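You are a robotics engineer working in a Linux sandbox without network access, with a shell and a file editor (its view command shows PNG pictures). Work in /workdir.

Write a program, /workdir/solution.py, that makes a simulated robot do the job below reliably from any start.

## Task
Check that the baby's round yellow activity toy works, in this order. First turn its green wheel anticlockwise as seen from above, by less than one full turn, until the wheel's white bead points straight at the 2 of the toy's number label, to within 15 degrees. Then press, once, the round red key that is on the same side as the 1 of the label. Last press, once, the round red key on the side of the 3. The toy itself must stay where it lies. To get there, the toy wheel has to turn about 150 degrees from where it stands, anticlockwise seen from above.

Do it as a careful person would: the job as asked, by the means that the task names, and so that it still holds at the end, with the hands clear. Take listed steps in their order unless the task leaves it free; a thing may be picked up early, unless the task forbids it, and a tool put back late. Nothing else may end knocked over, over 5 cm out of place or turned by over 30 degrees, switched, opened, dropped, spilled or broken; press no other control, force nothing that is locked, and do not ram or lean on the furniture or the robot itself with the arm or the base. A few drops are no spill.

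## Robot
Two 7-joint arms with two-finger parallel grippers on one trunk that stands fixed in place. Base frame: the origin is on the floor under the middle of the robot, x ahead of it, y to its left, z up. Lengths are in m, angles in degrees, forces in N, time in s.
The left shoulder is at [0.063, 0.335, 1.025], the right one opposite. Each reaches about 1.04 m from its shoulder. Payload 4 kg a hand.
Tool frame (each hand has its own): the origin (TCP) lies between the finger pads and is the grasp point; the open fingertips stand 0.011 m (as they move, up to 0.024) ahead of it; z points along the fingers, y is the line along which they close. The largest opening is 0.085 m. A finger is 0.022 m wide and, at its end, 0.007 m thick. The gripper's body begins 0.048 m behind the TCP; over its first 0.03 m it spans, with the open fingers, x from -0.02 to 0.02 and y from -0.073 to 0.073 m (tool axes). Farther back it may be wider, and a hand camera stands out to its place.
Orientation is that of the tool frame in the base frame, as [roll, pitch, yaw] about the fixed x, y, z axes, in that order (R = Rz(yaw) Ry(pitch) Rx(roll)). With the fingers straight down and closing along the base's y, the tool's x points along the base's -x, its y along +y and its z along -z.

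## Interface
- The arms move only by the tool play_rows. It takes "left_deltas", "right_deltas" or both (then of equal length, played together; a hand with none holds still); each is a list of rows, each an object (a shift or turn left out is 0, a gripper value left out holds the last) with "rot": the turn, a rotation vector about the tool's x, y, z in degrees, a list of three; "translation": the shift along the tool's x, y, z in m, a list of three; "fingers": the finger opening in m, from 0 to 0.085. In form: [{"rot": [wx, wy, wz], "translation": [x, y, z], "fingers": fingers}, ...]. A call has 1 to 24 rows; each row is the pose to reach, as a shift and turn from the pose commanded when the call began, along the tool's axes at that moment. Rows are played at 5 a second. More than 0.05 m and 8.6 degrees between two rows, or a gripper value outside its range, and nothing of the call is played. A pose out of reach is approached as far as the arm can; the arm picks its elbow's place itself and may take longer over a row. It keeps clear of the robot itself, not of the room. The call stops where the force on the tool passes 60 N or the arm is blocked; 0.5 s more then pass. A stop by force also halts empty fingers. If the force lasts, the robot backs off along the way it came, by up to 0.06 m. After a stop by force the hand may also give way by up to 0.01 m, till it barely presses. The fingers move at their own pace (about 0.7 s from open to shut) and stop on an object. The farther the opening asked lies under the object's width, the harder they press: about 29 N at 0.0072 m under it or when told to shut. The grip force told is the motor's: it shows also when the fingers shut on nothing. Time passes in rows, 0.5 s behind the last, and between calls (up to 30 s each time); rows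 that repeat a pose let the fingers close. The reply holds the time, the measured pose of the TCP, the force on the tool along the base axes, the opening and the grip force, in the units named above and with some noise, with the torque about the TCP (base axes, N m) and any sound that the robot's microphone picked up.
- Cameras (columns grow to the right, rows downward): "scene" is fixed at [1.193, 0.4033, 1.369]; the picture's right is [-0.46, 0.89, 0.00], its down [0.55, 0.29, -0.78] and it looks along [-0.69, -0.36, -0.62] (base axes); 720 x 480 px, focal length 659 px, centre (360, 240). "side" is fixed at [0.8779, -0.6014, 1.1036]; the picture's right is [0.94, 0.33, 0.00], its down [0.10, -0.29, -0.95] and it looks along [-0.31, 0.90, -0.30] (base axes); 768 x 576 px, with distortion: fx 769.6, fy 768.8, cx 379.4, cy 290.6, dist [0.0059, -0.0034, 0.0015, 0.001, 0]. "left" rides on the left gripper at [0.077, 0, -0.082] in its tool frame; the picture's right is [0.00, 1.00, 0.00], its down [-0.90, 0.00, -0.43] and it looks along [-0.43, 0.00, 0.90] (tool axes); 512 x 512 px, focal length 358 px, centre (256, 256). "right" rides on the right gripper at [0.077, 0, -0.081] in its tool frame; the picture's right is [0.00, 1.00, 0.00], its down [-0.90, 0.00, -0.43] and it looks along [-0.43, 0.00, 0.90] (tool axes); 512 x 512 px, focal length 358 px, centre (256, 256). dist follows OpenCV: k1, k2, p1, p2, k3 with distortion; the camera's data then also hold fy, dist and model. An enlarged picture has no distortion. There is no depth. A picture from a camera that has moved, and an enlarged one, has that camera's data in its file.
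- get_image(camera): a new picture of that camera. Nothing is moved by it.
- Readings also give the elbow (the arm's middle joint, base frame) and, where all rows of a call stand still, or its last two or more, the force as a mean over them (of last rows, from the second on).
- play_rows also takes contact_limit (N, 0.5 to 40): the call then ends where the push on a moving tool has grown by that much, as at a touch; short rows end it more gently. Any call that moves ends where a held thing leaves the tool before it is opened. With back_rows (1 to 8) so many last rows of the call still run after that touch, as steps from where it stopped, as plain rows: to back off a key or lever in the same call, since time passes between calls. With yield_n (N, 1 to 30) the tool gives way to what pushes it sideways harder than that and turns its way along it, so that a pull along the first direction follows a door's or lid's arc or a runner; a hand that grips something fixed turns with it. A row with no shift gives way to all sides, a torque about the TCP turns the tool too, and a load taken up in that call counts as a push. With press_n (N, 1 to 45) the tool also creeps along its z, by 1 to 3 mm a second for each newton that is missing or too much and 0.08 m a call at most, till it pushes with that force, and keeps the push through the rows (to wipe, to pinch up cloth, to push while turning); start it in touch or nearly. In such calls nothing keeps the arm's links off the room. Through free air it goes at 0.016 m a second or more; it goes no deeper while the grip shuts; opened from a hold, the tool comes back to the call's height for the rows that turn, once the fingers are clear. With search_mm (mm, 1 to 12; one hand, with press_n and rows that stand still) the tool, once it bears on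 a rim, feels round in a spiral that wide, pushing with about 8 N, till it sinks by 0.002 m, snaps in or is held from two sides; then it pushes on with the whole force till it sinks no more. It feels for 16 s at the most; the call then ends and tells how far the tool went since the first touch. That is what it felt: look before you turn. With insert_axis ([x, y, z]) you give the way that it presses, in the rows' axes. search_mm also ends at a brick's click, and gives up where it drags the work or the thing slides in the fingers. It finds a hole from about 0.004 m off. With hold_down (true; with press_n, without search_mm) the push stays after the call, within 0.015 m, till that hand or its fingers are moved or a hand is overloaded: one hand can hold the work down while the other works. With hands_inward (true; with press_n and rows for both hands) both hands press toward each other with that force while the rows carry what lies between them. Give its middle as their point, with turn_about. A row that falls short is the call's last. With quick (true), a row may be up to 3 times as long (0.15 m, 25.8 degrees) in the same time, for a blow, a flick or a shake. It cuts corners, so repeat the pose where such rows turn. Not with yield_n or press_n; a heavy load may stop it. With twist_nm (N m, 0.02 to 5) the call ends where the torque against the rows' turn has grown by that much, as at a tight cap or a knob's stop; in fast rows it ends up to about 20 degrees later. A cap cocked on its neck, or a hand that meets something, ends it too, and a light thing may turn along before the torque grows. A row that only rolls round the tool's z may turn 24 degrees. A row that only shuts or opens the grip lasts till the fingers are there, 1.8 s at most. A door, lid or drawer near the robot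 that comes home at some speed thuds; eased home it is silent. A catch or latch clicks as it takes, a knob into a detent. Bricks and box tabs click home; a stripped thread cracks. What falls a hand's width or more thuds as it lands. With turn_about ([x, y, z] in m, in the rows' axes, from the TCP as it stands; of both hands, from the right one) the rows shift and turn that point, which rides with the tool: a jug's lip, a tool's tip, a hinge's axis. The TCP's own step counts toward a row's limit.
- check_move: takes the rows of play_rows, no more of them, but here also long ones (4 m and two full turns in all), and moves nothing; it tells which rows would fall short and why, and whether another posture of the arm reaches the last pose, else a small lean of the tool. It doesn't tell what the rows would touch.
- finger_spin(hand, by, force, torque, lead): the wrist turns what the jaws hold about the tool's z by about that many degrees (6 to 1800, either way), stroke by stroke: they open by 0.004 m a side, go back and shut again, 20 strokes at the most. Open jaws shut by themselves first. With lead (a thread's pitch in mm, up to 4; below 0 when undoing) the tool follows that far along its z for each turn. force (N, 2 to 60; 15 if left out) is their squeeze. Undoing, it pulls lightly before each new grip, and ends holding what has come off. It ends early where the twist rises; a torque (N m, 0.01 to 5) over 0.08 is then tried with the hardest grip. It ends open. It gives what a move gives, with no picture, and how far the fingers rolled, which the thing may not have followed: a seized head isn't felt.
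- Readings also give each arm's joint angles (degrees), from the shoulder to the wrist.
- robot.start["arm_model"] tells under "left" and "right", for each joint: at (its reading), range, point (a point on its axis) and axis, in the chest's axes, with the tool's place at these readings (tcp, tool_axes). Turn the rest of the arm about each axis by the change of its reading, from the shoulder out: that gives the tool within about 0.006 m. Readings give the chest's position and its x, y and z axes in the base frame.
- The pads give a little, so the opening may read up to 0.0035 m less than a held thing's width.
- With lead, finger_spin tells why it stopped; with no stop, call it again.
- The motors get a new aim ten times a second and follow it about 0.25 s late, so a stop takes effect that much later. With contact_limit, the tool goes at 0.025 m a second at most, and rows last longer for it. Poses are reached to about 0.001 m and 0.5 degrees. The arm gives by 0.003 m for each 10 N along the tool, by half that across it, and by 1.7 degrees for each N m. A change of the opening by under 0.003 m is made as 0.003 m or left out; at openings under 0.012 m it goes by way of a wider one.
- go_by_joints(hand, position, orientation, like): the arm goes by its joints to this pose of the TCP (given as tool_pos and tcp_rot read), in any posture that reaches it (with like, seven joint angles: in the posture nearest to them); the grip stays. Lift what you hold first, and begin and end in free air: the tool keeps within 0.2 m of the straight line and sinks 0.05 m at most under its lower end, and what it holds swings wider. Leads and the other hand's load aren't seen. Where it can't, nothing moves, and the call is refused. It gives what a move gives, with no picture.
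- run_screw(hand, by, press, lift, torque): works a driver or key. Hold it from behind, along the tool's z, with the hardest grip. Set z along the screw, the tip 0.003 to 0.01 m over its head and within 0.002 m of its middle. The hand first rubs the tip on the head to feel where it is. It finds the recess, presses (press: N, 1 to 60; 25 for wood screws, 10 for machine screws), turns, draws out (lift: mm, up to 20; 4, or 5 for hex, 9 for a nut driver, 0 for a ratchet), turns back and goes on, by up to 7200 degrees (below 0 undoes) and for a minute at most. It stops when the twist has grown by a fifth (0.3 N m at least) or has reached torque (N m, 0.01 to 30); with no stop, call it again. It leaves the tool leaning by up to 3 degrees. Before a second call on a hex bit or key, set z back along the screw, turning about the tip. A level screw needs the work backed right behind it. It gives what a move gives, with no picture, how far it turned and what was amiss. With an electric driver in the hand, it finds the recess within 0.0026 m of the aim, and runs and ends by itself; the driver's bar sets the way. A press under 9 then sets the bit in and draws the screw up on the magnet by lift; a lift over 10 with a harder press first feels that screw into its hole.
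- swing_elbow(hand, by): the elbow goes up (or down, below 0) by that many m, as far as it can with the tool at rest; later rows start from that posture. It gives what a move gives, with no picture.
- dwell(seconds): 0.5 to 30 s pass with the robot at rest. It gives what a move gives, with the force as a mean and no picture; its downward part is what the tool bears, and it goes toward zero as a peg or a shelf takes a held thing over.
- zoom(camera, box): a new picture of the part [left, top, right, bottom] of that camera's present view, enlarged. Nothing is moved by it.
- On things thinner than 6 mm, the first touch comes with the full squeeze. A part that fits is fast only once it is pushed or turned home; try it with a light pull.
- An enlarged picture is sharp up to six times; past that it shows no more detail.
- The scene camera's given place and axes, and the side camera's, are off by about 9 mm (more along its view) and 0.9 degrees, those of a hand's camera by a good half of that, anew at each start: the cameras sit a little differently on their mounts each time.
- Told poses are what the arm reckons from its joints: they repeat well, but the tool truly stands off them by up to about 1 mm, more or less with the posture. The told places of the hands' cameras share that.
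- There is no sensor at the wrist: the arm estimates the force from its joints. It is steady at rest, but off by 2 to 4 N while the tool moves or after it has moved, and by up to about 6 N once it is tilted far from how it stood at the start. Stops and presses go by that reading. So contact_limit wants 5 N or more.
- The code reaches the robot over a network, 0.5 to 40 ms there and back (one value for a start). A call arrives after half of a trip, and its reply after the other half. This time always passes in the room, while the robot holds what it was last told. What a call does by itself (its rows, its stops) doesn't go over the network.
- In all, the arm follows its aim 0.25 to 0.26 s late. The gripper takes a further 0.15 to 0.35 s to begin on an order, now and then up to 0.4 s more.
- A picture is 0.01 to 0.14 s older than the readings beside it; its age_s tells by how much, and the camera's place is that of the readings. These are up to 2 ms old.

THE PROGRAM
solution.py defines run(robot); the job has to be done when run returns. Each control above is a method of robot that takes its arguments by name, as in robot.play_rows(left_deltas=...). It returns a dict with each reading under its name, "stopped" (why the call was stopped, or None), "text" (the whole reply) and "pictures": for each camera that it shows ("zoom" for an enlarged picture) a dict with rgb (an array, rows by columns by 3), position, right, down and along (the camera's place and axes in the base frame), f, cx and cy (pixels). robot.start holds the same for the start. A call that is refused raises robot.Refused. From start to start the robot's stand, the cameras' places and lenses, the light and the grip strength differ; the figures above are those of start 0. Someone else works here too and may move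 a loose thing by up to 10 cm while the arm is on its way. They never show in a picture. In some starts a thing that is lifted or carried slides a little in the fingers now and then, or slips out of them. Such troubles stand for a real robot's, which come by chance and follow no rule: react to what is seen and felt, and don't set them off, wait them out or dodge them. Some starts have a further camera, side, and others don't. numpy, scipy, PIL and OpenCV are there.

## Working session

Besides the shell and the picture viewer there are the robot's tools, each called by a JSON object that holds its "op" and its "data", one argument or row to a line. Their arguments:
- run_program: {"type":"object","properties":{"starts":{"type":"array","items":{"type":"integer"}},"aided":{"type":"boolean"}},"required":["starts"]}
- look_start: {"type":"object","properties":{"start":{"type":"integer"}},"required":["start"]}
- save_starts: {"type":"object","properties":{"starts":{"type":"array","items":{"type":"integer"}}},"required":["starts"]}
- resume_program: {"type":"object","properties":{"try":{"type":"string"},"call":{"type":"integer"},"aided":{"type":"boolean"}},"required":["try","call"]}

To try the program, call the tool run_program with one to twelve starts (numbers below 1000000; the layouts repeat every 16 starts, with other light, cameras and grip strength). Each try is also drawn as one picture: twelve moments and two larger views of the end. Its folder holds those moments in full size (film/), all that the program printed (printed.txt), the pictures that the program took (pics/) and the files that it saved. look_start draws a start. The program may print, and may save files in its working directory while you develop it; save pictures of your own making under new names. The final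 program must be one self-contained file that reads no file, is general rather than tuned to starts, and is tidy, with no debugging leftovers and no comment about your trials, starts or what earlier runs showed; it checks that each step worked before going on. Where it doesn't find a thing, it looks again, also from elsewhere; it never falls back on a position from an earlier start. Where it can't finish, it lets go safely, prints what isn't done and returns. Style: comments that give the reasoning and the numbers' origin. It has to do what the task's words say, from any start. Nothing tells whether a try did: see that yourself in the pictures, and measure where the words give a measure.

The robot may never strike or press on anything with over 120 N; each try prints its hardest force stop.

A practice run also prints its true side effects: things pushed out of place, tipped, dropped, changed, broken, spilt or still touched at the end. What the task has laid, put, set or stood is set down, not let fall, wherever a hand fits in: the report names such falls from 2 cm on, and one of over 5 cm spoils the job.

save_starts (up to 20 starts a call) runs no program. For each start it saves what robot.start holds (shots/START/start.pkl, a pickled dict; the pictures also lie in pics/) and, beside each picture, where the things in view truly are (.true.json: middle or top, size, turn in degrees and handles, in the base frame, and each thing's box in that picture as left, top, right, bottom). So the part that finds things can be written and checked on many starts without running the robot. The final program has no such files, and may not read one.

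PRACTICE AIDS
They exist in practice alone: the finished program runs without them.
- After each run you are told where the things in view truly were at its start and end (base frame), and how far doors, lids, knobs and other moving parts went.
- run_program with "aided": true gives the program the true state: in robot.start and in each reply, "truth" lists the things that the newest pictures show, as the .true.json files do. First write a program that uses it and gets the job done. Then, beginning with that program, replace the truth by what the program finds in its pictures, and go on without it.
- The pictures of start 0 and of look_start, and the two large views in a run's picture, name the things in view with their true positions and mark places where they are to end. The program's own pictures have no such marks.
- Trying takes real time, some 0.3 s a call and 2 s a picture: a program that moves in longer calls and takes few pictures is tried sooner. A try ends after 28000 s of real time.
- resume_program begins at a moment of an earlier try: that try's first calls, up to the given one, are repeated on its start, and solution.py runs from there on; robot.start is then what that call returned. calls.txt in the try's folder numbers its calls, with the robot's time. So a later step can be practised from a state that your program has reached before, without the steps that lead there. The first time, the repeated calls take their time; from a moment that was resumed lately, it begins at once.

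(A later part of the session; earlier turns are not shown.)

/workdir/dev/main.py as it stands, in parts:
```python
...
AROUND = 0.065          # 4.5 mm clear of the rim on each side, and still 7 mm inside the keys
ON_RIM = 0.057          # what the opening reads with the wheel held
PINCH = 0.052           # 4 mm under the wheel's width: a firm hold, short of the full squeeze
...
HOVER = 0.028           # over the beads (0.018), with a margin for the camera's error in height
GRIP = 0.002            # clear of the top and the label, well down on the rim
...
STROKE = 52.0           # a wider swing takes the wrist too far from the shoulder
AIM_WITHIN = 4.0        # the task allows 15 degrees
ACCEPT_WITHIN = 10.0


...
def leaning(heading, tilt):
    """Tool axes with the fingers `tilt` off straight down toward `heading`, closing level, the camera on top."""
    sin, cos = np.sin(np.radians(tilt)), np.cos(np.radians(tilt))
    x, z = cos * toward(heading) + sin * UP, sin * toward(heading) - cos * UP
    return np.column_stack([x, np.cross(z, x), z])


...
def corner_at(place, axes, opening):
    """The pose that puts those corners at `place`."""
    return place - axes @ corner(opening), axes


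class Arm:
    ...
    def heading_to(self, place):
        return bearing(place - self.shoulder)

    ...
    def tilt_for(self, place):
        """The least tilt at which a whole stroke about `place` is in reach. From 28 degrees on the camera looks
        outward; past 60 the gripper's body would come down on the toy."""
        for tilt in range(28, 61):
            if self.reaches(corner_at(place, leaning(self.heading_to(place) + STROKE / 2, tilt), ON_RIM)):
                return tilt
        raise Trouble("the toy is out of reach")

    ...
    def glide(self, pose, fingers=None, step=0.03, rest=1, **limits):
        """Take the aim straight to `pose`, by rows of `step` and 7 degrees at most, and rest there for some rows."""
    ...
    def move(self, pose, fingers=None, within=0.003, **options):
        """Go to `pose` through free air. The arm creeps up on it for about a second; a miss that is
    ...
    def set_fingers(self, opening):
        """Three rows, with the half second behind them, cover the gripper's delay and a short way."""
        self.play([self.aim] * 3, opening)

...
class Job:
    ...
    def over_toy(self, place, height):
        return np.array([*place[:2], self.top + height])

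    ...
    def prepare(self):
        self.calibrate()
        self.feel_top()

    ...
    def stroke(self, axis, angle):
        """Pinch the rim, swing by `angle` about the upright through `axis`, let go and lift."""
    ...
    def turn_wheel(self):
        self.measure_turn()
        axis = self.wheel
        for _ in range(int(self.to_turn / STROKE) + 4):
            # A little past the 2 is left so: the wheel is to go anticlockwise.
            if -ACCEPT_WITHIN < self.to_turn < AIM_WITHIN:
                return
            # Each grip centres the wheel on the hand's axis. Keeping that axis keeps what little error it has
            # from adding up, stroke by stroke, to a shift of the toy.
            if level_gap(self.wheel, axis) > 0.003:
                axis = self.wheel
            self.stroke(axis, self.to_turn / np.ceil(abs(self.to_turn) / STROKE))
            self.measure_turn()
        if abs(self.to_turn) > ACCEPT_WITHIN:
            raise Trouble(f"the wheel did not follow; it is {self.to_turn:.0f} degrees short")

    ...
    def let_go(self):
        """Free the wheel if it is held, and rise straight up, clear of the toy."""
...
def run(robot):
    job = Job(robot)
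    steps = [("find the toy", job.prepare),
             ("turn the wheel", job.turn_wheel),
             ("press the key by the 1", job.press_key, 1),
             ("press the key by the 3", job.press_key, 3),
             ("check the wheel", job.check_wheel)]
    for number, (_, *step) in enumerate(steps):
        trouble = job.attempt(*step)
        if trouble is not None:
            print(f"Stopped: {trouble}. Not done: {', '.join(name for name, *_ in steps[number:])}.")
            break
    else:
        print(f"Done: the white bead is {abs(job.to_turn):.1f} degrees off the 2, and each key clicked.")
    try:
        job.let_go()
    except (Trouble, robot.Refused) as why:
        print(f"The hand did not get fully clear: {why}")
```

View /workdir/runs/007_start20/film.png

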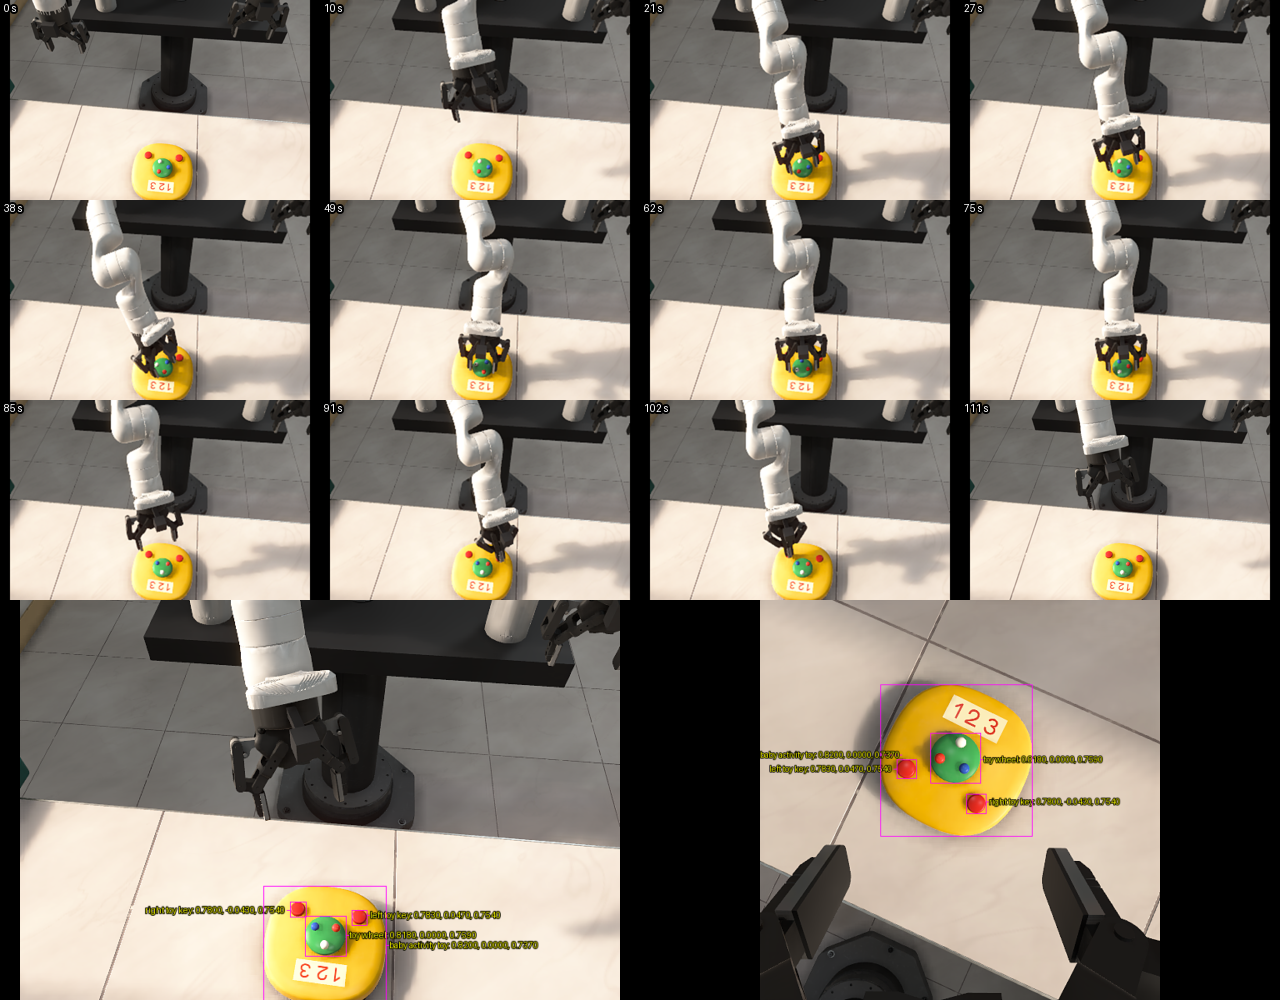

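```bash
cd /workdir && sed -n 20,80p runs/007_start20/log.txt | cut -c1-190; cat runs/007_start20/calls.txt | head -8
```

```text
play r 2 25.4 [0.8187, 0.0007, 0.7735] F [-2.5, -1.0, 6.6] op 0.0656 0.6 q [22, 70, -3, 44, 4, 38, -2]  
play r 4 26.7 [0.8191, 0.0006, 0.8016] F [-0.4, -0.7, 0.8] op 0.0652 0.1 q [22, 68, -3, 43, 4, 42, -2]  
< feel_top wheel [ 8.167e-01 -8.000e-04  7.584e-01] top 0.7534 to_turn None corner 0.7810 [ 5.9  1.7 -6.1 -1.9 -2.6 -1.2]
> measure_turn
play r 6 28.4 [0.7806, -0.0171, 0.8405] F [-1.7, 0.5, 0.3] op 0.0852 0.0 q [22, 58, -3, 57, 4, 37, -2]  
  pic 5 right []
< measure_turn wheel [ 8.169e-01 -8.000e-04  7.584e-01] top 0.7534 to_turn 153.17522003800036 corner 0.8257 
> stroke
play r 8 30.6 [0.8175, -0.0002, 0.8047] F [-0.1, 0.6, 1.5] op 0.0652 0.0 q [32, 70, 13, 37, 3, 49, -33]  
  pic 6 right []
play r 8 33.0 [0.8177, -0.0007, 0.7786] F [-0.3, 1.6, 2.3] op 0.0652 0.1 q [32, 72, 13, 38, 3, 47, -34]  
play r 3 34.6 [0.818, -0.0005, 0.7791] F [-0.4, 0.4, 4.1] op 0.0564 22.0 q [32, 72, 13, 38, 3, 47, -34]  
play r 15 38.1 [0.8167, 0.0006, 0.7788] F [-2.5, -1.4, 3.8] op 0.0568 21.7 q [13, 74, -19, 36, 3, 48, 32]  
play r 3 39.2 [0.8172, 0.0, 0.7778] F [-2.4, -0.7, 1.5] op 0.0648 0.0 q [13, 74, -19, 37, 3, 47, 32]  
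play r 7 41.1 [0.8173, 0.0, 0.8045] F [-3.0, -1.1, 1.2] op 0.0648 0.0 q [13, 72, -19, 36, 3, 49, 32]  
< stroke wheel [ 8.169e-01 -8.000e-04  7.584e-01] top 0.7534 to_turn 102.11681335866692 corner 0.7838 
> measure_turn
play r 8 43.2 [0.7811, -0.0172, 0.8402] F [-1.3, 1.5, 2.2] op 0.0848 0.1 q [22, 58, -3, 57, 3, 36, -2]  
  pic 7 right []
< measure_turn wheel [8.158e-01 3.000e-04 7.584e-01] top 0.7534 to_turn 101.64187415566738 corner 0.8252 
> stroke
play r 8 45.4 [0.8177, -0.0009, 0.8039] F [1.0, -0.6, 2.1] op 0.0648 0.0 q [32, 70, 14, 36, 2, 50, -33]  
  pic 8 right []
play r 8 47.8 [0.8173, -0.0004, 0.7782] F [0.5, -0.6, 2.4] op 0.0648 0.1 q [32, 72, 14, 37, 2, 47, -34]  
play r 3 49.3 [0.8175, -0.0003, 0.7791] F [0.5, 0.0, 4.3] op 0.0568 21.3 q [32, 72, 14, 38, 2, 47, -34]  
play r 15 52.8 [0.818, 0.0006, 0.7796] F [-1.4, 0.6, 5.2] op 0.0564 20.0 q [14, 73, -18, 37, 3, 46, 32]  
play r 3 54.0 [0.8172, -0.0003, 0.778] F [-0.7, 0.4, 1.3] op 0.0656 0.0 q [13, 73, -18, 37, 3, 47, 32]  
play r 7 55.9 [0.8173, -0.0005, 0.8037] F [-0.8, 0.4, 1.0] op 0.0656 0.1 q [14, 72, -18, 36, 3, 49, 32]  
< stroke wheel [8.158e-01 3.000e-04 7.584e-01] top 0.7534 to_turn 50.82093707783369 corner 0.7832 
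> measure_turn
play r 8 58.0 [0.7802, -0.0158, 0.8403] F [-1.0, -0.4, 1.5] op 0.0852 0.1 q [22, 58, -2, 58, 3, 36, -1]  
  pic 9 right []
< measure_turn wheel [ 0.8164 -0.0013  0.7584] top 0.7534 to_turn 52.15287522304982 corner 0.8255 
> stroke
play r 6 59.7 [0.8173, -0.0003, 0.8045] F [-1.6, 0.2, 1.6] op 0.0652 0.0 q [28, 68, 6, 43, 2, 43, -17]  
  pic 10 right []
play r 8 62.2 [0.8178, -0.0006, 0.7778] F [-1.8, -0.7, 2.3] op 0.0652 0.0 q [28, 70, 7, 43, 2, 40, -18]  
play r 3 63.7 [0.8177, -0.0005, 0.778] F [-1.7, -0.2, 1.7] op 0.0568 22.0 q [28, 70, 7, 43, 2, 40, -18]  
play r 9 66.0 [0.8178, 0.0001, 0.778] F [-0.2, -0.7, 2.9] op 0.0568 21.7 q [17, 70, -11, 42, 2, 41, 16]  
play r 3 67.1 [0.8177, -0.0, 0.7777] F [-1.8, -1.0, 0.3] op 0.0648 0.1 q [17, 70, -11, 42, 2, 41, 17]  
play r 7 69.0 [0.8179, -0.0003, 0.8042] F [-1.6, -0.5, 0.5] op 0.0648 0.2 q [17, 68, -11, 42, 2, 43, 16]  
< stroke wheel [ 0.8164 -0.0013  0.7584] top 0.7534 to_turn 26.07643761152491 corner 0.7835 
> measure_turn
play r 6 70.7 [0.7808, -0.0179, 0.8404] F [-2.9, -0.6, 1.9] op 0.0848 0.0 q [22, 58, -2, 58, 2, 36, -1]  
  pic 11 right []
< measure_turn wheel [ 8.167e-01 -7.000e-04  7.584e-01] top 0.7534 to_turn 24.374188641912752 corner 0.8254 
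> stroke
play r 6 72.5 [0.8178, -0.0005, 0.8044] F [-0.6, -0.2, 0.5] op 0.0648 0.0 q [28, 68, 6, 42, 2, 43, -16]  
  pic 12 right []
play r 8 74.9 [0.8179, -0.0001, 0.7781] F [-0.7, 1.3, 2.0] op 0.0648 0.0 q [28, 70, 6, 43, 2, 40, -17]  
play r 3 76.6 [0.8179, -0.0001, 0.7783] F [-0.8, 1.3, 2.4] op 0.0568 22.1 q [28, 70, 6, 43, 2, 40, -17]  
play r 9 78.9 [0.8175, 0.0, 0.7782] F [-1.7, 1.4, 4.1] op 0.0568 21.9 q [17, 70, -10, 43, 2, 40, 16]  
play r 3 80.0 [0.8174, -0.0001, 0.7779] F [-2.0, 0.6, 0.4] op 0.0652 0.0 q [18, 70, -10, 42, 2, 41, 16]  
play r 7 82.0 [0.8178, -0.0001, 0.8037] F [-1.8, 0.4, -0.1] op 0.0652 0.2 q [18, 68, -10, 42, 2, 43, 15]  
< stroke wheel [ 8.167e-01 -7.000e-04  7.584e-01] top 0.7534 to_turn 0.0 corner 0.7831 
> measure_turn
play r 6 83.7 [0.7818, -0.0174, 0.8403] F [-1.9, 0.1, 1.3] op 0.0852 0.1 q [22, 58, -2, 57, 2, 36, -1]  
  pic 13 right []
< measure_turn wheel [ 0.8161 -0.0009  0.7584] top 0.7534 to_turn -0.30092519324128375 corner 0.8255 
play r 5 85.2 [0.7808, -0.0175, 0.8404] F [-1.8, 0.2, 1.4] op 0.0852 0.0 q [22, 58, -2, 58, 2, 36, -1]  
  pic 14 right []
1 0.1 s get_image
2 1.8 s play_rows
3 9.6 s go_by_joints
4 9.6 s get_image
5 12.2 s play_rows
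6 12.2 s get_image
7 15.6 s play_rows
8 15.6 s get_image
```

```bash
cd /workdir && cp dev/main.py dev/main_v1.py && python3 - <<'E'
s=open('dev/main.py').read()
s=s.replace('''AIM_WITHIN = 4.0        # the task allows 15 degrees
ACCEPT_WITHIN = 10.0
''','''AIM_SHORT = 2.0         # what falls short can still be turned anticlockwise; an overshoot can't
AIM_WITHIN = 5.0        # a third of the 15 degrees that the task allows
ACCEPT_WITHIN = 10.0    # the rest of them is left for the error of measuring
''')
s=s.replace('''            self.stroke(axis, self.to_turn / np.ceil(abs(self.to_turn) / STROKE))
''','''            way = self.to_turn - AIM_SHORT
            self.stroke(axis, way / np.ceil(abs(way) / STROKE))
''')
s=s.replace("degrees off the 2, and each key clicked.","degrees off the 2, and each key was pressed once.")
open('dev/main.py','w').write(s)
E
cat > dev/harness.py <<'E'

# ---- development harness: other toy places (the robot drags it there first) and simulated faults
_run2 = run
def run(robot):
    import os, re, copy
    cwd = os.getcwd()
    m = re.search(r"start(\d+)", cwd)
    key = int(m.group(1)) if m else int(robot.start["pictures"]["scene"]["rgb"].astype(int).sum())
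    sc = SCENARIOS[key % len(SCENARIOS)]
    print("scenario", sc, cwd[-20:])
    start = dict(robot.start)
    if "drag" in sc:
        job = Job(robot); job.prepare(); arm = job.arm; axis = job.wheel
        d = np.array([*sc["drag"], 0.0])
        tilt = max(arm.tilt_for(axis), arm.tilt_for(axis + d) - 4)
        axes = leaning(arm.heading_to(axis + d), tilt)
        at = lambda p, h: corner_at(job.over_toy(p, h), axes, ON_RIM)
        arm.move(at(axis, HOVER), AROUND); arm.move(at(axis, GRIP), step=0.008); arm.set_fingers(PINCH)
        arm.glide(at(axis + d, GRIP), PINCH, step=0.005, rest=3)
        arm.set_fingers(AROUND); job.let_go()
        for hand in (arm.hand, "left" if arm.hand == "right" else "right"):
            r = robot.go_by_joints(hand=hand, position=list(robot.start[hand + "_tool_pos"]), orientation=list(robot.start[hand + "_tcp_rot"]), like=list(robot.start[hand + "_joint angles"]))
        r = robot.dwell(seconds=1)
        pics = dict(start["pictures"])
        for hand in ("left", "right"):
            r = robot.get_image(camera=hand); pics[hand] = r["pictures"][hand]
        start.update({k: v for k, v in r.items() if k.startswith(("left_", "right_"))}); start["pictures"] = pics
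    state = {"off": np.zeros(3), "n": 0, "last": None}
    def shifted(r):
        r = dict(r)
        for h in ("left", "right"):
            if h + "_tool_pos" in r: r[h + "_tool_pos"] = (np.array(r[h + "_tool_pos"]) + state["off"]).tolist()
        r["pictures"] = {k: {**p, "position": p["position"] + state["off"]} for k, p in r.get("pictures", {}).items()}
        return r
    class Proxy:
        Refused = robot.Refused
        def __getattr__(s, name):
            def call(**kw):
                if name == "go_by_joints":
                    kw["position"] = (np.array(kw["position"]) - state["off"]).tolist()
                r = getattr(robot, name)(**kw)
                out = shifted(r)
                if name == "get_image":
                    cam = kw["camera"]
                    if cam in sc.get("blind", ()) or state["n"] in sc.get("dark", ()):
                        out["pictures"][cam]["rgb"] = np.full_like(out["pictures"][cam]["rgb"], 128)
                    if "jump" in sc and state["n"] == sc["jump"][0]:
                        d = np.array([*sc["jump"][1:], 0.0])
                        if cam in ("left", "right"):
                            R = Rotation.from_euler("xyz", r[cam + "_tcp_rot"], degrees=True).as_matrix()
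                            robot.play_rows(**{cam + "_deltas": [{"translation": ((-d * min(k, 4) / 4) @ R).tolist()} for k in range(1, 9)]})
                        state["off"] = d
                    state["n"] += 1
                return out
            return call
    p = Proxy(); p.start = start
    _run2(p)
E
cat > dev/sc.py <<'E'

SCENARIOS = [
 {"blind": ("scene", "side")},
 {"drag": (0.09, 0.0)},
 {"drag": (0.06, 0.07)},
 {"drag": (0.03, -0.095)},
 {"jump": (2, -0.03, 0.09)},
 {"jump": (5, -0.02, -0.08)},
 {"jump": (12, 0.0, 0.06)},
 {"dark": (5, 7, 8, 9, 10, 11, 12, 13)},
]
E
cat dev/main.py dev/dbg.py dev/sc.py dev/harness.py > solution.py; python3 -c "import ast;ast.parse(open('solution.py').read())"
```

```text
(no output)
```

{"op": "run_program", "data": {
  "starts": [24,25,26,27,28,29,30,31]
}}

```text
start 24: the program ran to its end; ended at 106 s after 71 calls; force stops 0; side effects: none; picture: runs/008_start24/film.png
truly, at the start (base frame, m): toy wheel middle [0.868, 0.0, 0.759], turned to 60.0 degrees (shut 0.0, open 180.0); left toy key middle [0.832, 0.045, 0.754], slid to -0.0 (shut 0.0, open 0.003); right toy key middle [0.832, -0.045, 0.754], slid to -0.0 (shut 0.0, open 0.003)
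truly, at the end (base frame, m): toy wheel middle [0.869, 0.001, 0.759], turned to 209.6 degrees (shut 0.0, open 180.0); left toy key middle [0.833, 0.046, 0.754], slid to -0.0 (shut 0.0, open 0.003); right toy key middle [0.833, -0.044, 0.754], slid to -0.0 (shut 0.0, open 0.003); baby activity toy middle [0.871, 0.001, 0.737], turned -90.0 degrees
truly, parts that move: toy wheel turns from 0 (shut) to 180 (open) degrees: 60 at the start, 60 to 210.4 on the way, 209.6 at the end; left toy key slides from 0 (shut) to 3 (open) mm: -0 at the start, -0 to 3 on the way, -0 at the end; right toy key slides from 0 (shut) to 3 (open) mm: -0 at the start, -0 to 3 on the way, -0 at the end
scenario {'blind': ('scene', 'side')} dir/runs/008_start24
Done: the white bead is 3.6 degrees off the 2, and each key was pressed once.

start 25: the program ran to its end; ended at 171 s after 111 calls; force stops 0; side effects: baby toy was pushed out of place; picture: runs/008_start25/film.png
truly, at the start (base frame, m): toy wheel middle [0.818, 0.0, 0.759], turned to 60.0 degrees (shut 0.0, open 180.0); left toy key middle [0.782, 0.045, 0.754], slid to -0.0 (shut 0.0, open 0.003); right toy key middle [0.782, -0.045, 0.754], slid to -0.0 (shut 0.0, open 0.003); baby activity toy middle [0.82, 0.0, 0.736], turned -90.0 degrees
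truly, at the end (base frame, m): toy wheel middle [0.91, 0.002, 0.759], turned to 209.3 degrees (shut 0.0, open 180.0); left toy key middle [0.866, 0.039, 0.754], slid to -0.0 (shut 0.0, open 0.003); right toy key middle [0.883, -0.05, 0.754], slid to -0.0 (shut 0.0, open 0.003); baby activity toy middle [0.912, 0.002, 0.737], turned -79.0 degrees
truly, parts that move: toy wheel turns from 0 (shut) to 180 (open) degrees: 60 at the start, 53.9 to 209.5 on the way, 209.3 at the end; left toy key slides from 0 (shut) to 3 (open) mm: -0 at the start, -0 to 3 on the way, -0 at the end; right toy key slides from 0 (shut) to 3 (open) mm: -0 at the start, -0 to 3 on the way, -0 at the end
scenario {'drag': (0.09, 0.0)} dir/runs/008_start25
Done: the white bead is 4.4 degrees off the 2, and each key was pressed once.

start 26: the program crashed; ended at 32 s after 23 calls; force stops 0; side effects: none; picture: runs/008_start26/film.png
truly, at the start (base frame, m): toy wheel middle [0.868, 0.0, 0.759], turned to 60.0 degrees (shut 0.0, open 180.0); left toy key middle [0.832, 0.045, 0.754], slid to -0.0 (shut 0.0, open 0.003); right toy key middle [0.832, -0.045, 0.754], slid to -0.0 (shut 0.0, open 0.003)
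truly, at the end (base frame, m): toy wheel middle [0.868, 0.0, 0.759], turned to 60.0 degrees (shut 0.0, open 180.0); left toy key middle [0.832, 0.045, 0.754], slid to -0.0 (shut 0.0, open 0.003); right toy key middle [0.832, -0.045, 0.754], slid to -0.0 (shut 0.0, open 0.003); baby activity toy middle [0.87, 0.0, 0.737], turned -90.0 degrees
truly, parts that move: toy wheel turns from 0 (shut) to 180 (open) degrees: 60 at the start, 60 to 60 on the way, 60 at the end; left toy key slides from 0 (shut) to 3 (open) mm: -0 at the start, -0 to -0 on the way, -0 at the end; right toy key slides from 0 (shut) to 3 (open) mm: -0 at the start, -0 to -0 on the way, -0 at the end
scenario {'drag': (0.06, 0.07)} dir/runs/008_start26
Traceback (most recent call last):
  File "solution.py", line 749, in run
    tilt = max(arm.tilt_for(axis), arm.tilt_for(axis + d) - 4)
                                   ~~~~~~~~~~~~^^^^^^^^^^
  File "solution.py", line 355, in tilt_for
    raise Trouble("the toy is out of reach")
<run_path>.Trouble: the toy is out of reach

start 27: the program ran to its end; ended at 147 s after 93 calls; force stops 0; side effects: baby toy was pushed out of place; picture: runs/008_start27/film.png
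truly, at the start (base frame, m): toy wheel middle [0.868, 0.0, 0.759], turned to 60.0 degrees (shut 0.0, open 180.0); left toy key middle [0.832, 0.045, 0.754], slid to -0.0 (shut 0.0, open 0.003); right toy key middle [0.832, -0.045, 0.754], slid to -0.0 (shut 0.0, open 0.003); baby activity toy middle [0.87, 0.0, 0.736], turned -90.0 degrees
truly, at the end (base frame, m): toy wheel middle [0.898, -0.096, 0.759], turned to 211.6 degrees (shut 0.0, open 180.0); left toy key middle [0.864, -0.049, 0.754], slid to -0.0 (shut 0.0, open 0.003); right toy key middle [0.861, -0.139, 0.754], slid to -0.0 (shut 0.0, open 0.003); baby activity toy middle [0.9, -0.096, 0.737], turned -92.0 degrees
truly, parts that move: toy wheel turns from 0 (shut) to 180 (open) degrees: 60 at the start, 59.7 to 211.6 on the way, 211.6 at the end; left toy key slides from 0 (shut) to 3 (open) mm: -0 at the start, -0 to 3 on the way, -0 at the end; right toy key slides from 0 (shut) to 3 (open) mm: -0 at the start, -0 to 3 on the way, -0 at the end
scenario {'drag': (0.03, -0.095)} dir/runs/008_start27
Done: the white bead is 2.2 degrees off the 2, and each key was pressed once.

start 28: the program crashed; ended at 12 s after 6 calls; force stops 0; side effects: none; picture: runs/008_start28/film.png
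truly, at the start (base frame, m): toy wheel middle [0.868, 0.0, 0.759], turned to 60.0 degrees (shut 0.0, open 180.0); left toy key middle [0.832, 0.045, 0.754], slid to -0.0 (shut 0.0, open 0.003); right toy key middle [0.832, -0.045, 0.754], slid to -0.0 (shut 0.0, open 0.003); baby activity toy middle [0.87, 0.0, 0.736], turned -90.0 degrees
truly, at the end (base frame, m): toy wheel middle [0.868, 0.0, 0.759], turned to 60.0 degrees (shut 0.0, open 180.0); left toy key middle [0.832, 0.045, 0.754], slid to -0.0 (shut 0.0, open 0.003); right toy key middle [0.832, -0.045, 0.754], slid to -0.0 (shut 0.0, open 0.003); baby activity toy middle [0.87, 0.0, 0.736], turned -90.0 degrees
truly, parts that move: toy wheel turns from 0 (shut) to 180 (open) degrees: 60 at the start, 60 to 60 on the way, 60 at the end; left toy key slides from 0 (shut) to 3 (open) mm: -0 at the start, -0 to -0 on the way, -0 at the end; right toy key slides from 0 (shut) to 3 (open) mm: -0 at the start, -0 to -0 on the way, -0 at the end
scenario {'jump': (2, -0.03, 0.09)} dir/runs/008_start28
Traceback (most recent call last):
  File "solution.py", line 791, in run
    _run2(p)
    ~~~~~^^^
  File "solution.py", line 721, in run
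    _run(Spy())
    ~~~~^^^^^^^
  File "solution.py", line 679, in run
    trouble = job.attempt(*step)
  File "solution.py", line 657, in attempt
    step(*arguments)
    ~~~~^^^^^^^^^^^^
  File "solution.py", line 541, in prepare
    self.calibrate()
    ~~~~~~~~~~~~~~^^
  File "solution.py", line 715, in g
    out = f(self, *a)
  File "solution.py", line 499, in calibrate
    sightings += [self.look("keys", sides=(side, 0.7 * side)) for side in (-35.0, 35.0)]
                  ~~~~~~~~~^^^^^^^^^^^^^^^^^^^^^^^^^^^^^^^^^^
  File "solution.py", line 487, in look
    sighting = self.sight()
  File "solution.py", line 480, in sight
    return Sighting(View(self.arm.picture(), self.mount_error), self.top)
                         ~~~~~~~~~~~~~~~~^^
  File "solution.py", line 417, in picture
    return self.robot.get_image(camera=self.hand)["pictures"][self.hand]
           ~~~~~~~~~~~~~~~~~~~~^^^^^^^^^^^^^^^^^^
  File "solution.py", line 700, in call
    r = getattr(robot, name)(**kw)
  File "solution.py", line 784, in call
    R = Rotation.from_euler("xyz", r[cam + "_tcp_rot"], degrees=True).as_matrix()
                                   ~^^^^^^^^^^^^^^^^^^
KeyError: 'left_tcp_rot'

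start 29: the program crashed; ended at 32 s after 23 calls; force stops 0; side effects: none; picture: runs/008_start29/film.png
truly, at the start (base frame, m): toy wheel middle [0.868, 0.0, 0.759], turned to 60.0 degrees (shut 0.0, open 180.0); left toy key middle [0.832, 0.045, 0.754], slid to -0.0 (shut 0.0, open 0.003); right toy key middle [0.832, -0.045, 0.754], slid to -0.0 (shut 0.0, open 0.003)
truly, at the end (base frame, m): toy wheel middle [0.868, 0.0, 0.759], turned to 60.0 degrees (shut 0.0, open 180.0); left toy key middle [0.832, 0.045, 0.754], slid to -0.0 (shut 0.0, open 0.003); right toy key middle [0.832, -0.045, 0.754], slid to -0.0 (shut 0.0, open 0.003); baby activity toy middle [0.87, 0.0, 0.737], turned -90.0 degrees
truly, parts that move: toy wheel turns from 0 (shut) to 180 (open) degrees: 60 at the start, 60 to 60 on the way, 60 at the end; left toy key slides from 0 (shut) to 3 (open) mm: -0 at the start, -0 to -0 on the way, -0 at the end; right toy key slides from 0 (shut) to 3 (open) mm: -0 at the start, -0 to -0 on the way, -0 at the end
scenario {'jump': (5, -0.02, -0.08)} dir/runs/008_start29
Traceback (most recent call last):
  File "solution.py", line 791, in run
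    _run2(p)
    ~~~~~^^^
  File "solution.py", line 721, in run
    _run(Spy())
    ~~~~^^^^^^^
  File "solution.py", line 679, in run
    trouble = job.attempt(*step)
  File "solution.py", line 657, in attempt
    step(*arguments)
    ~~~~^^^^^^^^^^^^
  File "solution.py", line 573, in turn_wheel
    self.measure_turn()
    ~~~~~~~~~~~~~~~~~^^
  File "solution.py", line 715, in g
    out = f(self, *a)
  File "solution.py", line 548, in measure_turn
    angle = self.look("bead", "digits").bead_to_two()
            ~~~~~~~~~^^^^^^^^^^^^^^^^^^
  File "solution.py", line 487, in look
    sighting = self.sight()
  File "solution.py", line 480, in sight
    return Sighting(View(self.arm.picture(), self.mount_error), self.top)
                         ~~~~~~~~~~~~~~~~^^
  File "solution.py", line 417, in picture
    return self.robot.get_image(camera=self.hand)["pictures"][self.hand]
           ~~~~~~~~~~~~~~~~~~~~^^^^^^^^^^^^^^^^^^
  File "solution.py", line 700, in call
    r = getattr(robot, name)(**kw)
  File "solution.py", line 784, in call
    R = Rotation.from_euler("xyz", r[cam + "_tcp_rot"], degrees=True).as_matrix()
                                   ~^^^^^^^^^^^^^^^^^^
KeyError: 'right_tcp_rot'

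start 30: the program crashed; ended at 55 s after 42 calls; force stops 0; side effects: none; picture: runs/008_start30/film.png
truly, at the start (base frame, m): toy wheel middle [0.868, 0.0, 0.759], turned to 60.0 degrees (shut 0.0, open 180.0); left toy key middle [0.832, 0.045, 0.754], slid to -0.0 (shut 0.0, open 0.003); right toy key middle [0.832, -0.045, 0.754], slid to -0.0 (shut 0.0, open 0.003)
truly, at the end (base frame, m): toy wheel middle [0.868, 0.003, 0.759], turned to 111.7 degrees (shut 0.0, open 180.0); left toy key middle [0.832, 0.048, 0.754], slid to -0.0 (shut 0.0, open 0.003); right toy key middle [0.832, -0.042, 0.754], slid to -0.0 (shut 0.0, open 0.003); baby activity toy middle [0.87, 0.003, 0.737], turned -90.0 degrees
truly, parts that move: toy wheel turns from 0 (shut) to 180 (open) degrees: 60 at the start, 60 to 111.9 on the way, 111.7 at the end; left toy key slides from 0 (shut) to 3 (open) mm: -0 at the start, -0 to -0 on the way, -0 at the end; right toy key slides from 0 (shut) to 3 (open) mm: -0 at the start, -0 to -0 on the way, -0 at the end
scenario {'jump': (12, 0.0, 0.06)} dir/runs/008_start30
Traceback (most recent call last):
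  File "solution.py", line 791, in run
    _run2(p)
    ~~~~~^^^
  File "solution.py", line 721, in run
    _run(Spy())
    ~~~~^^^^^^^
  File "solution.py", line 679, in run
    trouble = job.attempt(*step)
  File "solution.py", line 657, in attempt
    step(*arguments)
    ~~~~^^^^^^^^^^^^
  File "solution.py", line 584, in turn_wheel
    self.stroke(axis, way / np.ceil(abs(way) / STROKE))
    ~~~~~~~~~~~^^^^^^^^^^^^^^^^^^^^^^^^^^^^^^^^^^^^^^^^
  File "solution.py", line 715, in g
    out = f(self, *a)
  File "solution.py", line 560, in stroke
    self.confirm_unmoved(axis)
    ~~~~~~~~~~~~~~~~~~~~^^^^^^
  File "solution.py", line 513, in confirm_unmoved
    sighting = self.sight()
  File "solution.py", line 480, in sight
    return Sighting(View(self.arm.picture(), self.mount_error), self.top)
                         ~~~~~~~~~~~~~~~~^^
  File "solution.py", line 417, in picture
    return self.robot.get_image(camera=self.hand)["pictures"][self.hand]
           ~~~~~~~~~~~~~~~~~~~~^^^^^^^^^^^^^^^^^^
  File "solution.py", line 700, in call
    r = getattr(robot, name)(**kw)
  File "solution.py", line 784, in call
    R = Rotation.from_euler("xyz", r[cam + "_tcp_rot"], degrees=True).as_matrix()
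                                   ~^^^^^^^^^^^^^^^^^^
KeyError: 'right_tcp_rot'

start 31: the program ran to its end; ended at 114 s after 82 calls; force stops 0; side effects: none; picture: runs/008_start31/film.png
truly, at the start (base frame, m): toy wheel middle [0.868, 0.0, 0.759], turned to 60.0 degrees (shut 0.0, open 180.0); left toy key middle [0.832, 0.045, 0.754], slid to -0.0 (shut 0.0, open 0.003); right toy key middle [0.832, -0.045, 0.754], slid to -0.0 (shut 0.0, open 0.003)
truly, at the end (base frame, m): toy wheel middle [0.872, -0.006, 0.759], turned to 213.4 degrees (shut 0.0, open 180.0); left toy key middle [0.836, 0.039, 0.754], slid to -0.0 (shut 0.0, open 0.003); right toy key middle [0.836, -0.051, 0.754], slid to -0.0 (shut 0.0, open 0.003); baby activity toy middle [0.874, -0.006, 0.737], turned -90.0 degrees
truly, parts that move: toy wheel turns from 0 (shut) to 180 (open) degrees: 60 at the start, 59 to 213.4 on the way, 213.4 at the end; left toy key slides from 0 (shut) to 3 (open) mm: -0 at the start, -0 to -0 on the way, -0 at the end; right toy key slides from 0 (shut) to 3 (open) mm: -0 at the start, -0 to -0 on the way, -0 at the end
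scenario {'dark': (5, 7, 8, 9, 10, 11, 12, 13)} dir/runs/008_start31
Trying again: the toy is not where it was seen
Trying again: the toy was not found
Stopped: the right arm was stopped: stopped in row 15 (right hand): the held thing left the tool; the commanded pose is now the measured one. Not done: turn the wheel, press the key by the 1, press the key by the 3, check the wheel.
```

```bash
cd /workdir && cut -c1-250 runs/008_start31/log.txt | sed -n 18,140p
```

```text
play r 2 23.6 [0.8676, -0.0031, 0.7761] F [0.6, -0.3, 0.0] op 0.0652 0.1 q [21, 73, -3, 41, 5, 31, -2]  
play r 2 24.6 [0.8677, -0.0033, 0.7738] F [0.6, -0.9, 0.2] op 0.0652 0.5 q [21, 73, -3, 41, 5, 30, -2]  
play r 2 25.5 [0.8683, -0.003, 0.7736] F [-0.8, -1.9, 3.9] op 0.0655 0.4 q [21, 73, -3, 41, 5, 30, -2]  
play r 4 26.8 [0.8684, -0.004, 0.8019] F [-0.1, 0.0, 0.3] op 0.0652 0.1 q [21, 71, -4, 41, 5, 33, -2]  
< feel_top wheel [ 0.8687 -0.0025  0.7584] top 0.7534 to_turn None corner 0.7813 [-1.5  4.3 -5.4 -1.8 -5.9  0.8]
> measure_turn
play r 6 28.5 [0.8243, -0.0237, 0.8348] F [-0.3, 1.4, 0.1] op 0.0851 0.0 q [20, 60, -3, 58, 5, 26, -2]  
  pic 5 right []
play r 7 30.5 [0.8341, -0.0377, 0.8349] F [-1.0, 0.9, 1.7] op 0.0851 0.0 q [6, 65, -24, 51, 7, 34, 27]  
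  pic 6 right []
< measure_turn wheel [ 0.8689 -0.0023  0.7584] top 0.7534 to_turn 153.2802350280541 corner 0.8196 
> stroke
play r 11 33.3 [0.8664, -0.0029, 0.8036] F [-1.1, 1.0, -0.6] op 0.0652 0.1 q [32, 75, 17, 31, 4, 45, -37]  
  pic 7 right []
play r 4 34.7 [0.8664, -0.0033, 0.8441] F [0.2, 0.3, -0.8] op 0.0652 0.1 q [32, 72, 16, 29, 4, 48, -36]  
play r 5 36.2 [0.8201, -0.0231, 0.9244] F [-0.4, 2.3, -1.6] op 0.0851 0.1 q [34, 58, 17, 48, 6, 45, -35]  
> calibrate
  pic 8 scene []
  pic 9 side []
go_b r 1 38.7 [0.7814, -0.0196, 0.9966] F [0.2, 0.0, -1.2] op 0.0851 0.1 q [23, 51, -1, 43, 0, 58, 0]  
  pic 10 right []
go_b r 1 41.0 [0.7107, 0.1462, 0.985] F [-0.5, -0.6, 1.1] op 0.0851 0.0 q [34, 46, -3, 63, 3, 29, -1]  
  pic 11 right []
go_b r 1 43.2 [0.7378, -0.2106, 0.9964] F [-0.6, 1.8, 1.3] op 0.0851 0.1 q [6, 36, -7, 72, 6, 44, -3]  
  pic 12 right []
go_b r 1 45.5 [0.8193, -0.0407, 0.984] F [0.0, -0.5, -1.0] op 0.0851 0.1 q [18, 45, -5, 71, 10, 16, -7]  
  pic 13 right []
> calibrate
  pic 14 scene []
go_b r 1 47.2 [0.8082, -0.0363, 0.9845] F [-0.4, 0.9, 0.3] op 0.0851 0.1 q [22, 46, 2, 61, -4, 32, 3]  
  pic 15 right []
play r 10 49.8 [0.8203, 0.0064, 0.8305] F [-0.2, -0.2, 0.2] op 0.0851 0.1 q [41, 70, 31, 39, -4, 48, -47]  
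  pic 16 right []
play r 14 53.2 [0.8446, -0.0453, 0.8303] F [-0.6, 0.1, -1.2] op 0.0851 0.1 q [4, 73, -27, 34, -1, 51, 51]  
  pic 17 right []
< calibrate wheel [ 0.8689 -0.0027  0.7541] top 0.7491 to_turn 153.2802350280541 corner 0.8150 [-1.4  4.8 -1.3 -4.  -5.4  0.6]
> feel_top
play r 9 55.6 [0.867, -0.0033, 0.7982] F [0.0, 2.2, -2.1] op 0.0652 0.0 q [22, 71, 0, 41, 0, 32, 1]  
  pic 18 right []
play r 6 57.4 [0.8668, -0.0034, 0.7875] F [1.0, 2.0, -0.9] op 0.0652 0.0 q [22, 71, 0, 41, 0, 31, 1]  
play r 5 58.9 [0.8677, -0.0027, 0.7878] F [1.3, 1.6, -1.0] op 0.0652 0.1 q [22, 72, 0, 41, 0, 32, 1]  
play r 2 59.8 [0.8675, -0.0025, 0.7848] F [0.3, 1.6, -1.6] op 0.0652 0.0 q [22, 72, 0, 41, 0, 31, 1]  
play r 2 60.8 [0.8675, -0.0027, 0.7815] F [-0.2, 1.2, -1.5] op 0.0652 0.0 q [22, 72, 0, 41, 0, 31, 1]  
play r 2 61.7 [0.8677, -0.0025, 0.7788] F [0.2, 1.0, -1.6] op 0.0652 0.0 q [22, 72, 0, 41, 0, 31, 1]  
play r 2 62.6 [0.8677, -0.0025, 0.7755] F [0.7, 1.1, -0.9] op 0.0652 0.0 q [22, 73, 0, 41, 0, 31, 1]  
play r 2 64.3 [0.8678, -0.0026, 0.7737] F [1.3, 1.9, 0.6] op 0.0652 0.1 q [22, 73, 0, 41, 0, 30, 1]  
play r 2 65.2 [0.8683, -0.0026, 0.7735] F [0.6, 1.6, 4.1] op 0.0655 0.5 q [22, 73, 0, 41, 0, 30, 1]  
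play r 4 67.3 [0.8692, -0.0022, 0.8017] F [-0.8, 0.9, 0.5] op 0.0652 0.1 q [22, 71, 0, 40, 0, 33, 1]  
< feel_top wheel [ 0.869  -0.0025  0.7583] top 0.7533 to_turn 153.2802350280541 corner 0.7811 [-1.5  4.1 -5.5 -4.  -5.4  0.6]
> measure_turn
play r 6 69.0 [0.8242, -0.0227, 0.8346] F [-0.8, 2.2, 1.0] op 0.0851 0.0 q [21, 60, -1, 58, 0, 26, 1]  
  pic 19 right []
< measure_turn wheel [ 0.8694 -0.0029  0.7583] top 0.7533 to_turn 153.19631321662632 corner 0.8193 
> stroke
play r 8 71.2 [0.8673, -0.0024, 0.8039] F [0.3, 1.5, -1.2] op 0.0652 0.1 q [33, 75, 22, 30, -2, 45, -35]  
  pic 20 right []
play r 8 73.6 [0.8673, -0.0026, 0.7779] F [-0.5, 0.2, 0.3] op 0.0652 0.0 q [33, 77, 22, 31, -2, 43, -36]  
play r 3 75.4 [0.8672, -0.0028, 0.7783] F [-0.5, -0.7, 0.3] op 0.0568 16.0 q [33, 77, 22, 31, -2, 42, -36]  
play r 15 78.9 [0.8688, -0.0044, 0.7777] F [-0.2, 1.2, 2.6] op 0.0568 16.4 q [11, 78, -20, 29, -2, 43, 39]  
play r 3 80.0 [0.8685, -0.0049, 0.7774] F [0.1, -0.5, 1.1] op 0.0652 0.1 q [12, 79, -20, 28, -2, 44, 38]  
play r 7 81.9 [0.8684, -0.005, 0.8039] F [0.5, 0.4, 0.2] op 0.0648 0.1 q [12, 77, -19, 28, -2, 47, 38]  
< stroke wheel [ 0.8694 -0.0029  0.7583] top 0.7533 to_turn 102.79754214441755 corner 0.7832 
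> measure_turn
play r 8 84.1 [0.8256, -0.0234, 0.8348] F [-0.1, 0.7, 0.7] op 0.0847 0.0 q [22, 60, 1, 58, -2, 26, 2]  
  pic 21 right []
< measure_turn wheel [ 0.8699 -0.0064  0.7583] top 0.7533 to_turn 104.47558558728514 corner 0.8193 
> stroke
play r 8 86.3 [0.8681, -0.0061, 0.8043] F [-0.2, 2.3, -0.3] op 0.0648 0.1 q [33, 75, 24, 30, -4, 45, -35]  
  pic 22 right []
play r 8 88.7 [0.8681, -0.006, 0.7781] F [0.1, 0.2, -0.7] op 0.0648 0.0 q [33, 77, 24, 31, -4, 43, -36]  
play r 3 90.7 [0.868, -0.0056, 0.7783] F [0.3, 0.1, -0.6] op 0.0568 17.0 q [33, 77, 24, 31, -4, 43, -36]  
play r 15 94.2 [0.8687, -0.0073, 0.7779] F [-0.9, 0.8, 3.4] op 0.0568 16.5 q [11, 78, -18, 30, -4, 43, 40]  
play r 3 95.9 [0.8684, -0.0081, 0.7781] F [-0.3, -0.6, 0.7] op 0.0652 0.1 q [12, 79, -18, 28, -4, 45, 40]  
play r 7 97.8 [0.8691, -0.008, 0.8039] F [-1.2, 1.0, 1.2] op 0.0652 0.1 q [12, 77, -18, 27, -4, 47, 39]  
< stroke wheel [ 0.8699 -0.0064  0.7583] top 0.7533 to_turn 53.23779279364257 corner 0.7833 
> measure_turn
play r 8 99.9 [0.8262, -0.0261, 0.8348] F [-0.8, 1.3, -1.0] op 0.0851 0.0 q [22, 60, 2, 58, -4, 26, 4]  
  pic 23 right []
< measure_turn wheel [ 0.8698 -0.0094  0.7583] top 0.7533 to_turn 53.52971666124881 corner 0.8195 
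> stroke
play r 8 102.1 [0.8678, -0.0058, 0.8039] F [-1.7, -1.4, -1.4] op 0.0652 0.0 q [34, 76, 26, 30, -6, 46, -34]  
  pic 24 right []
play r 8 104.5 [0.8675, -0.0059, 0.7773] F [-0.1, 0.9, -0.4] op 0.0652 0.0 q [34, 78, 26, 31, -6, 43, -35]  
play r 3 106.1 [0.868, -0.0056, 0.779] F [-0.8, 1.2, 1.0] op 0.0568 18.6 q [34, 78, 26, 30, -5, 44, -35]  
play r 15 109.9 [0.8699, -0.0083, 0.7826] F [0.6, -0.4, 2.0] op 0.0528 0.0 q [12, 78, -17, 29, -6, 44, 40] stopped in row 15 (right hand): the held thing left the tool; the commanded pose is now the measured one 
play r 3 111.4 [0.8705, -0.0077, 0.7827] F [-0.2, -0.3, 1.3] op 0.0652 0.0 q [12, 78, -17, 28, -6, 44, 40]  
play r 4 112.8 [0.8713, -0.0071, 0.8227] F [-0.4, -0.2, 1.5] op 0.0652 0.0 q [12, 75, -16, 27, -6, 48, 39]  
play r 5 114.4 [0.8246, -0.0258, 0.9024] F [-2.4, 0.0, 0.1] op 0.0851 0.1 q [9, 60, -17, 46, -6, 44, 38]  
```

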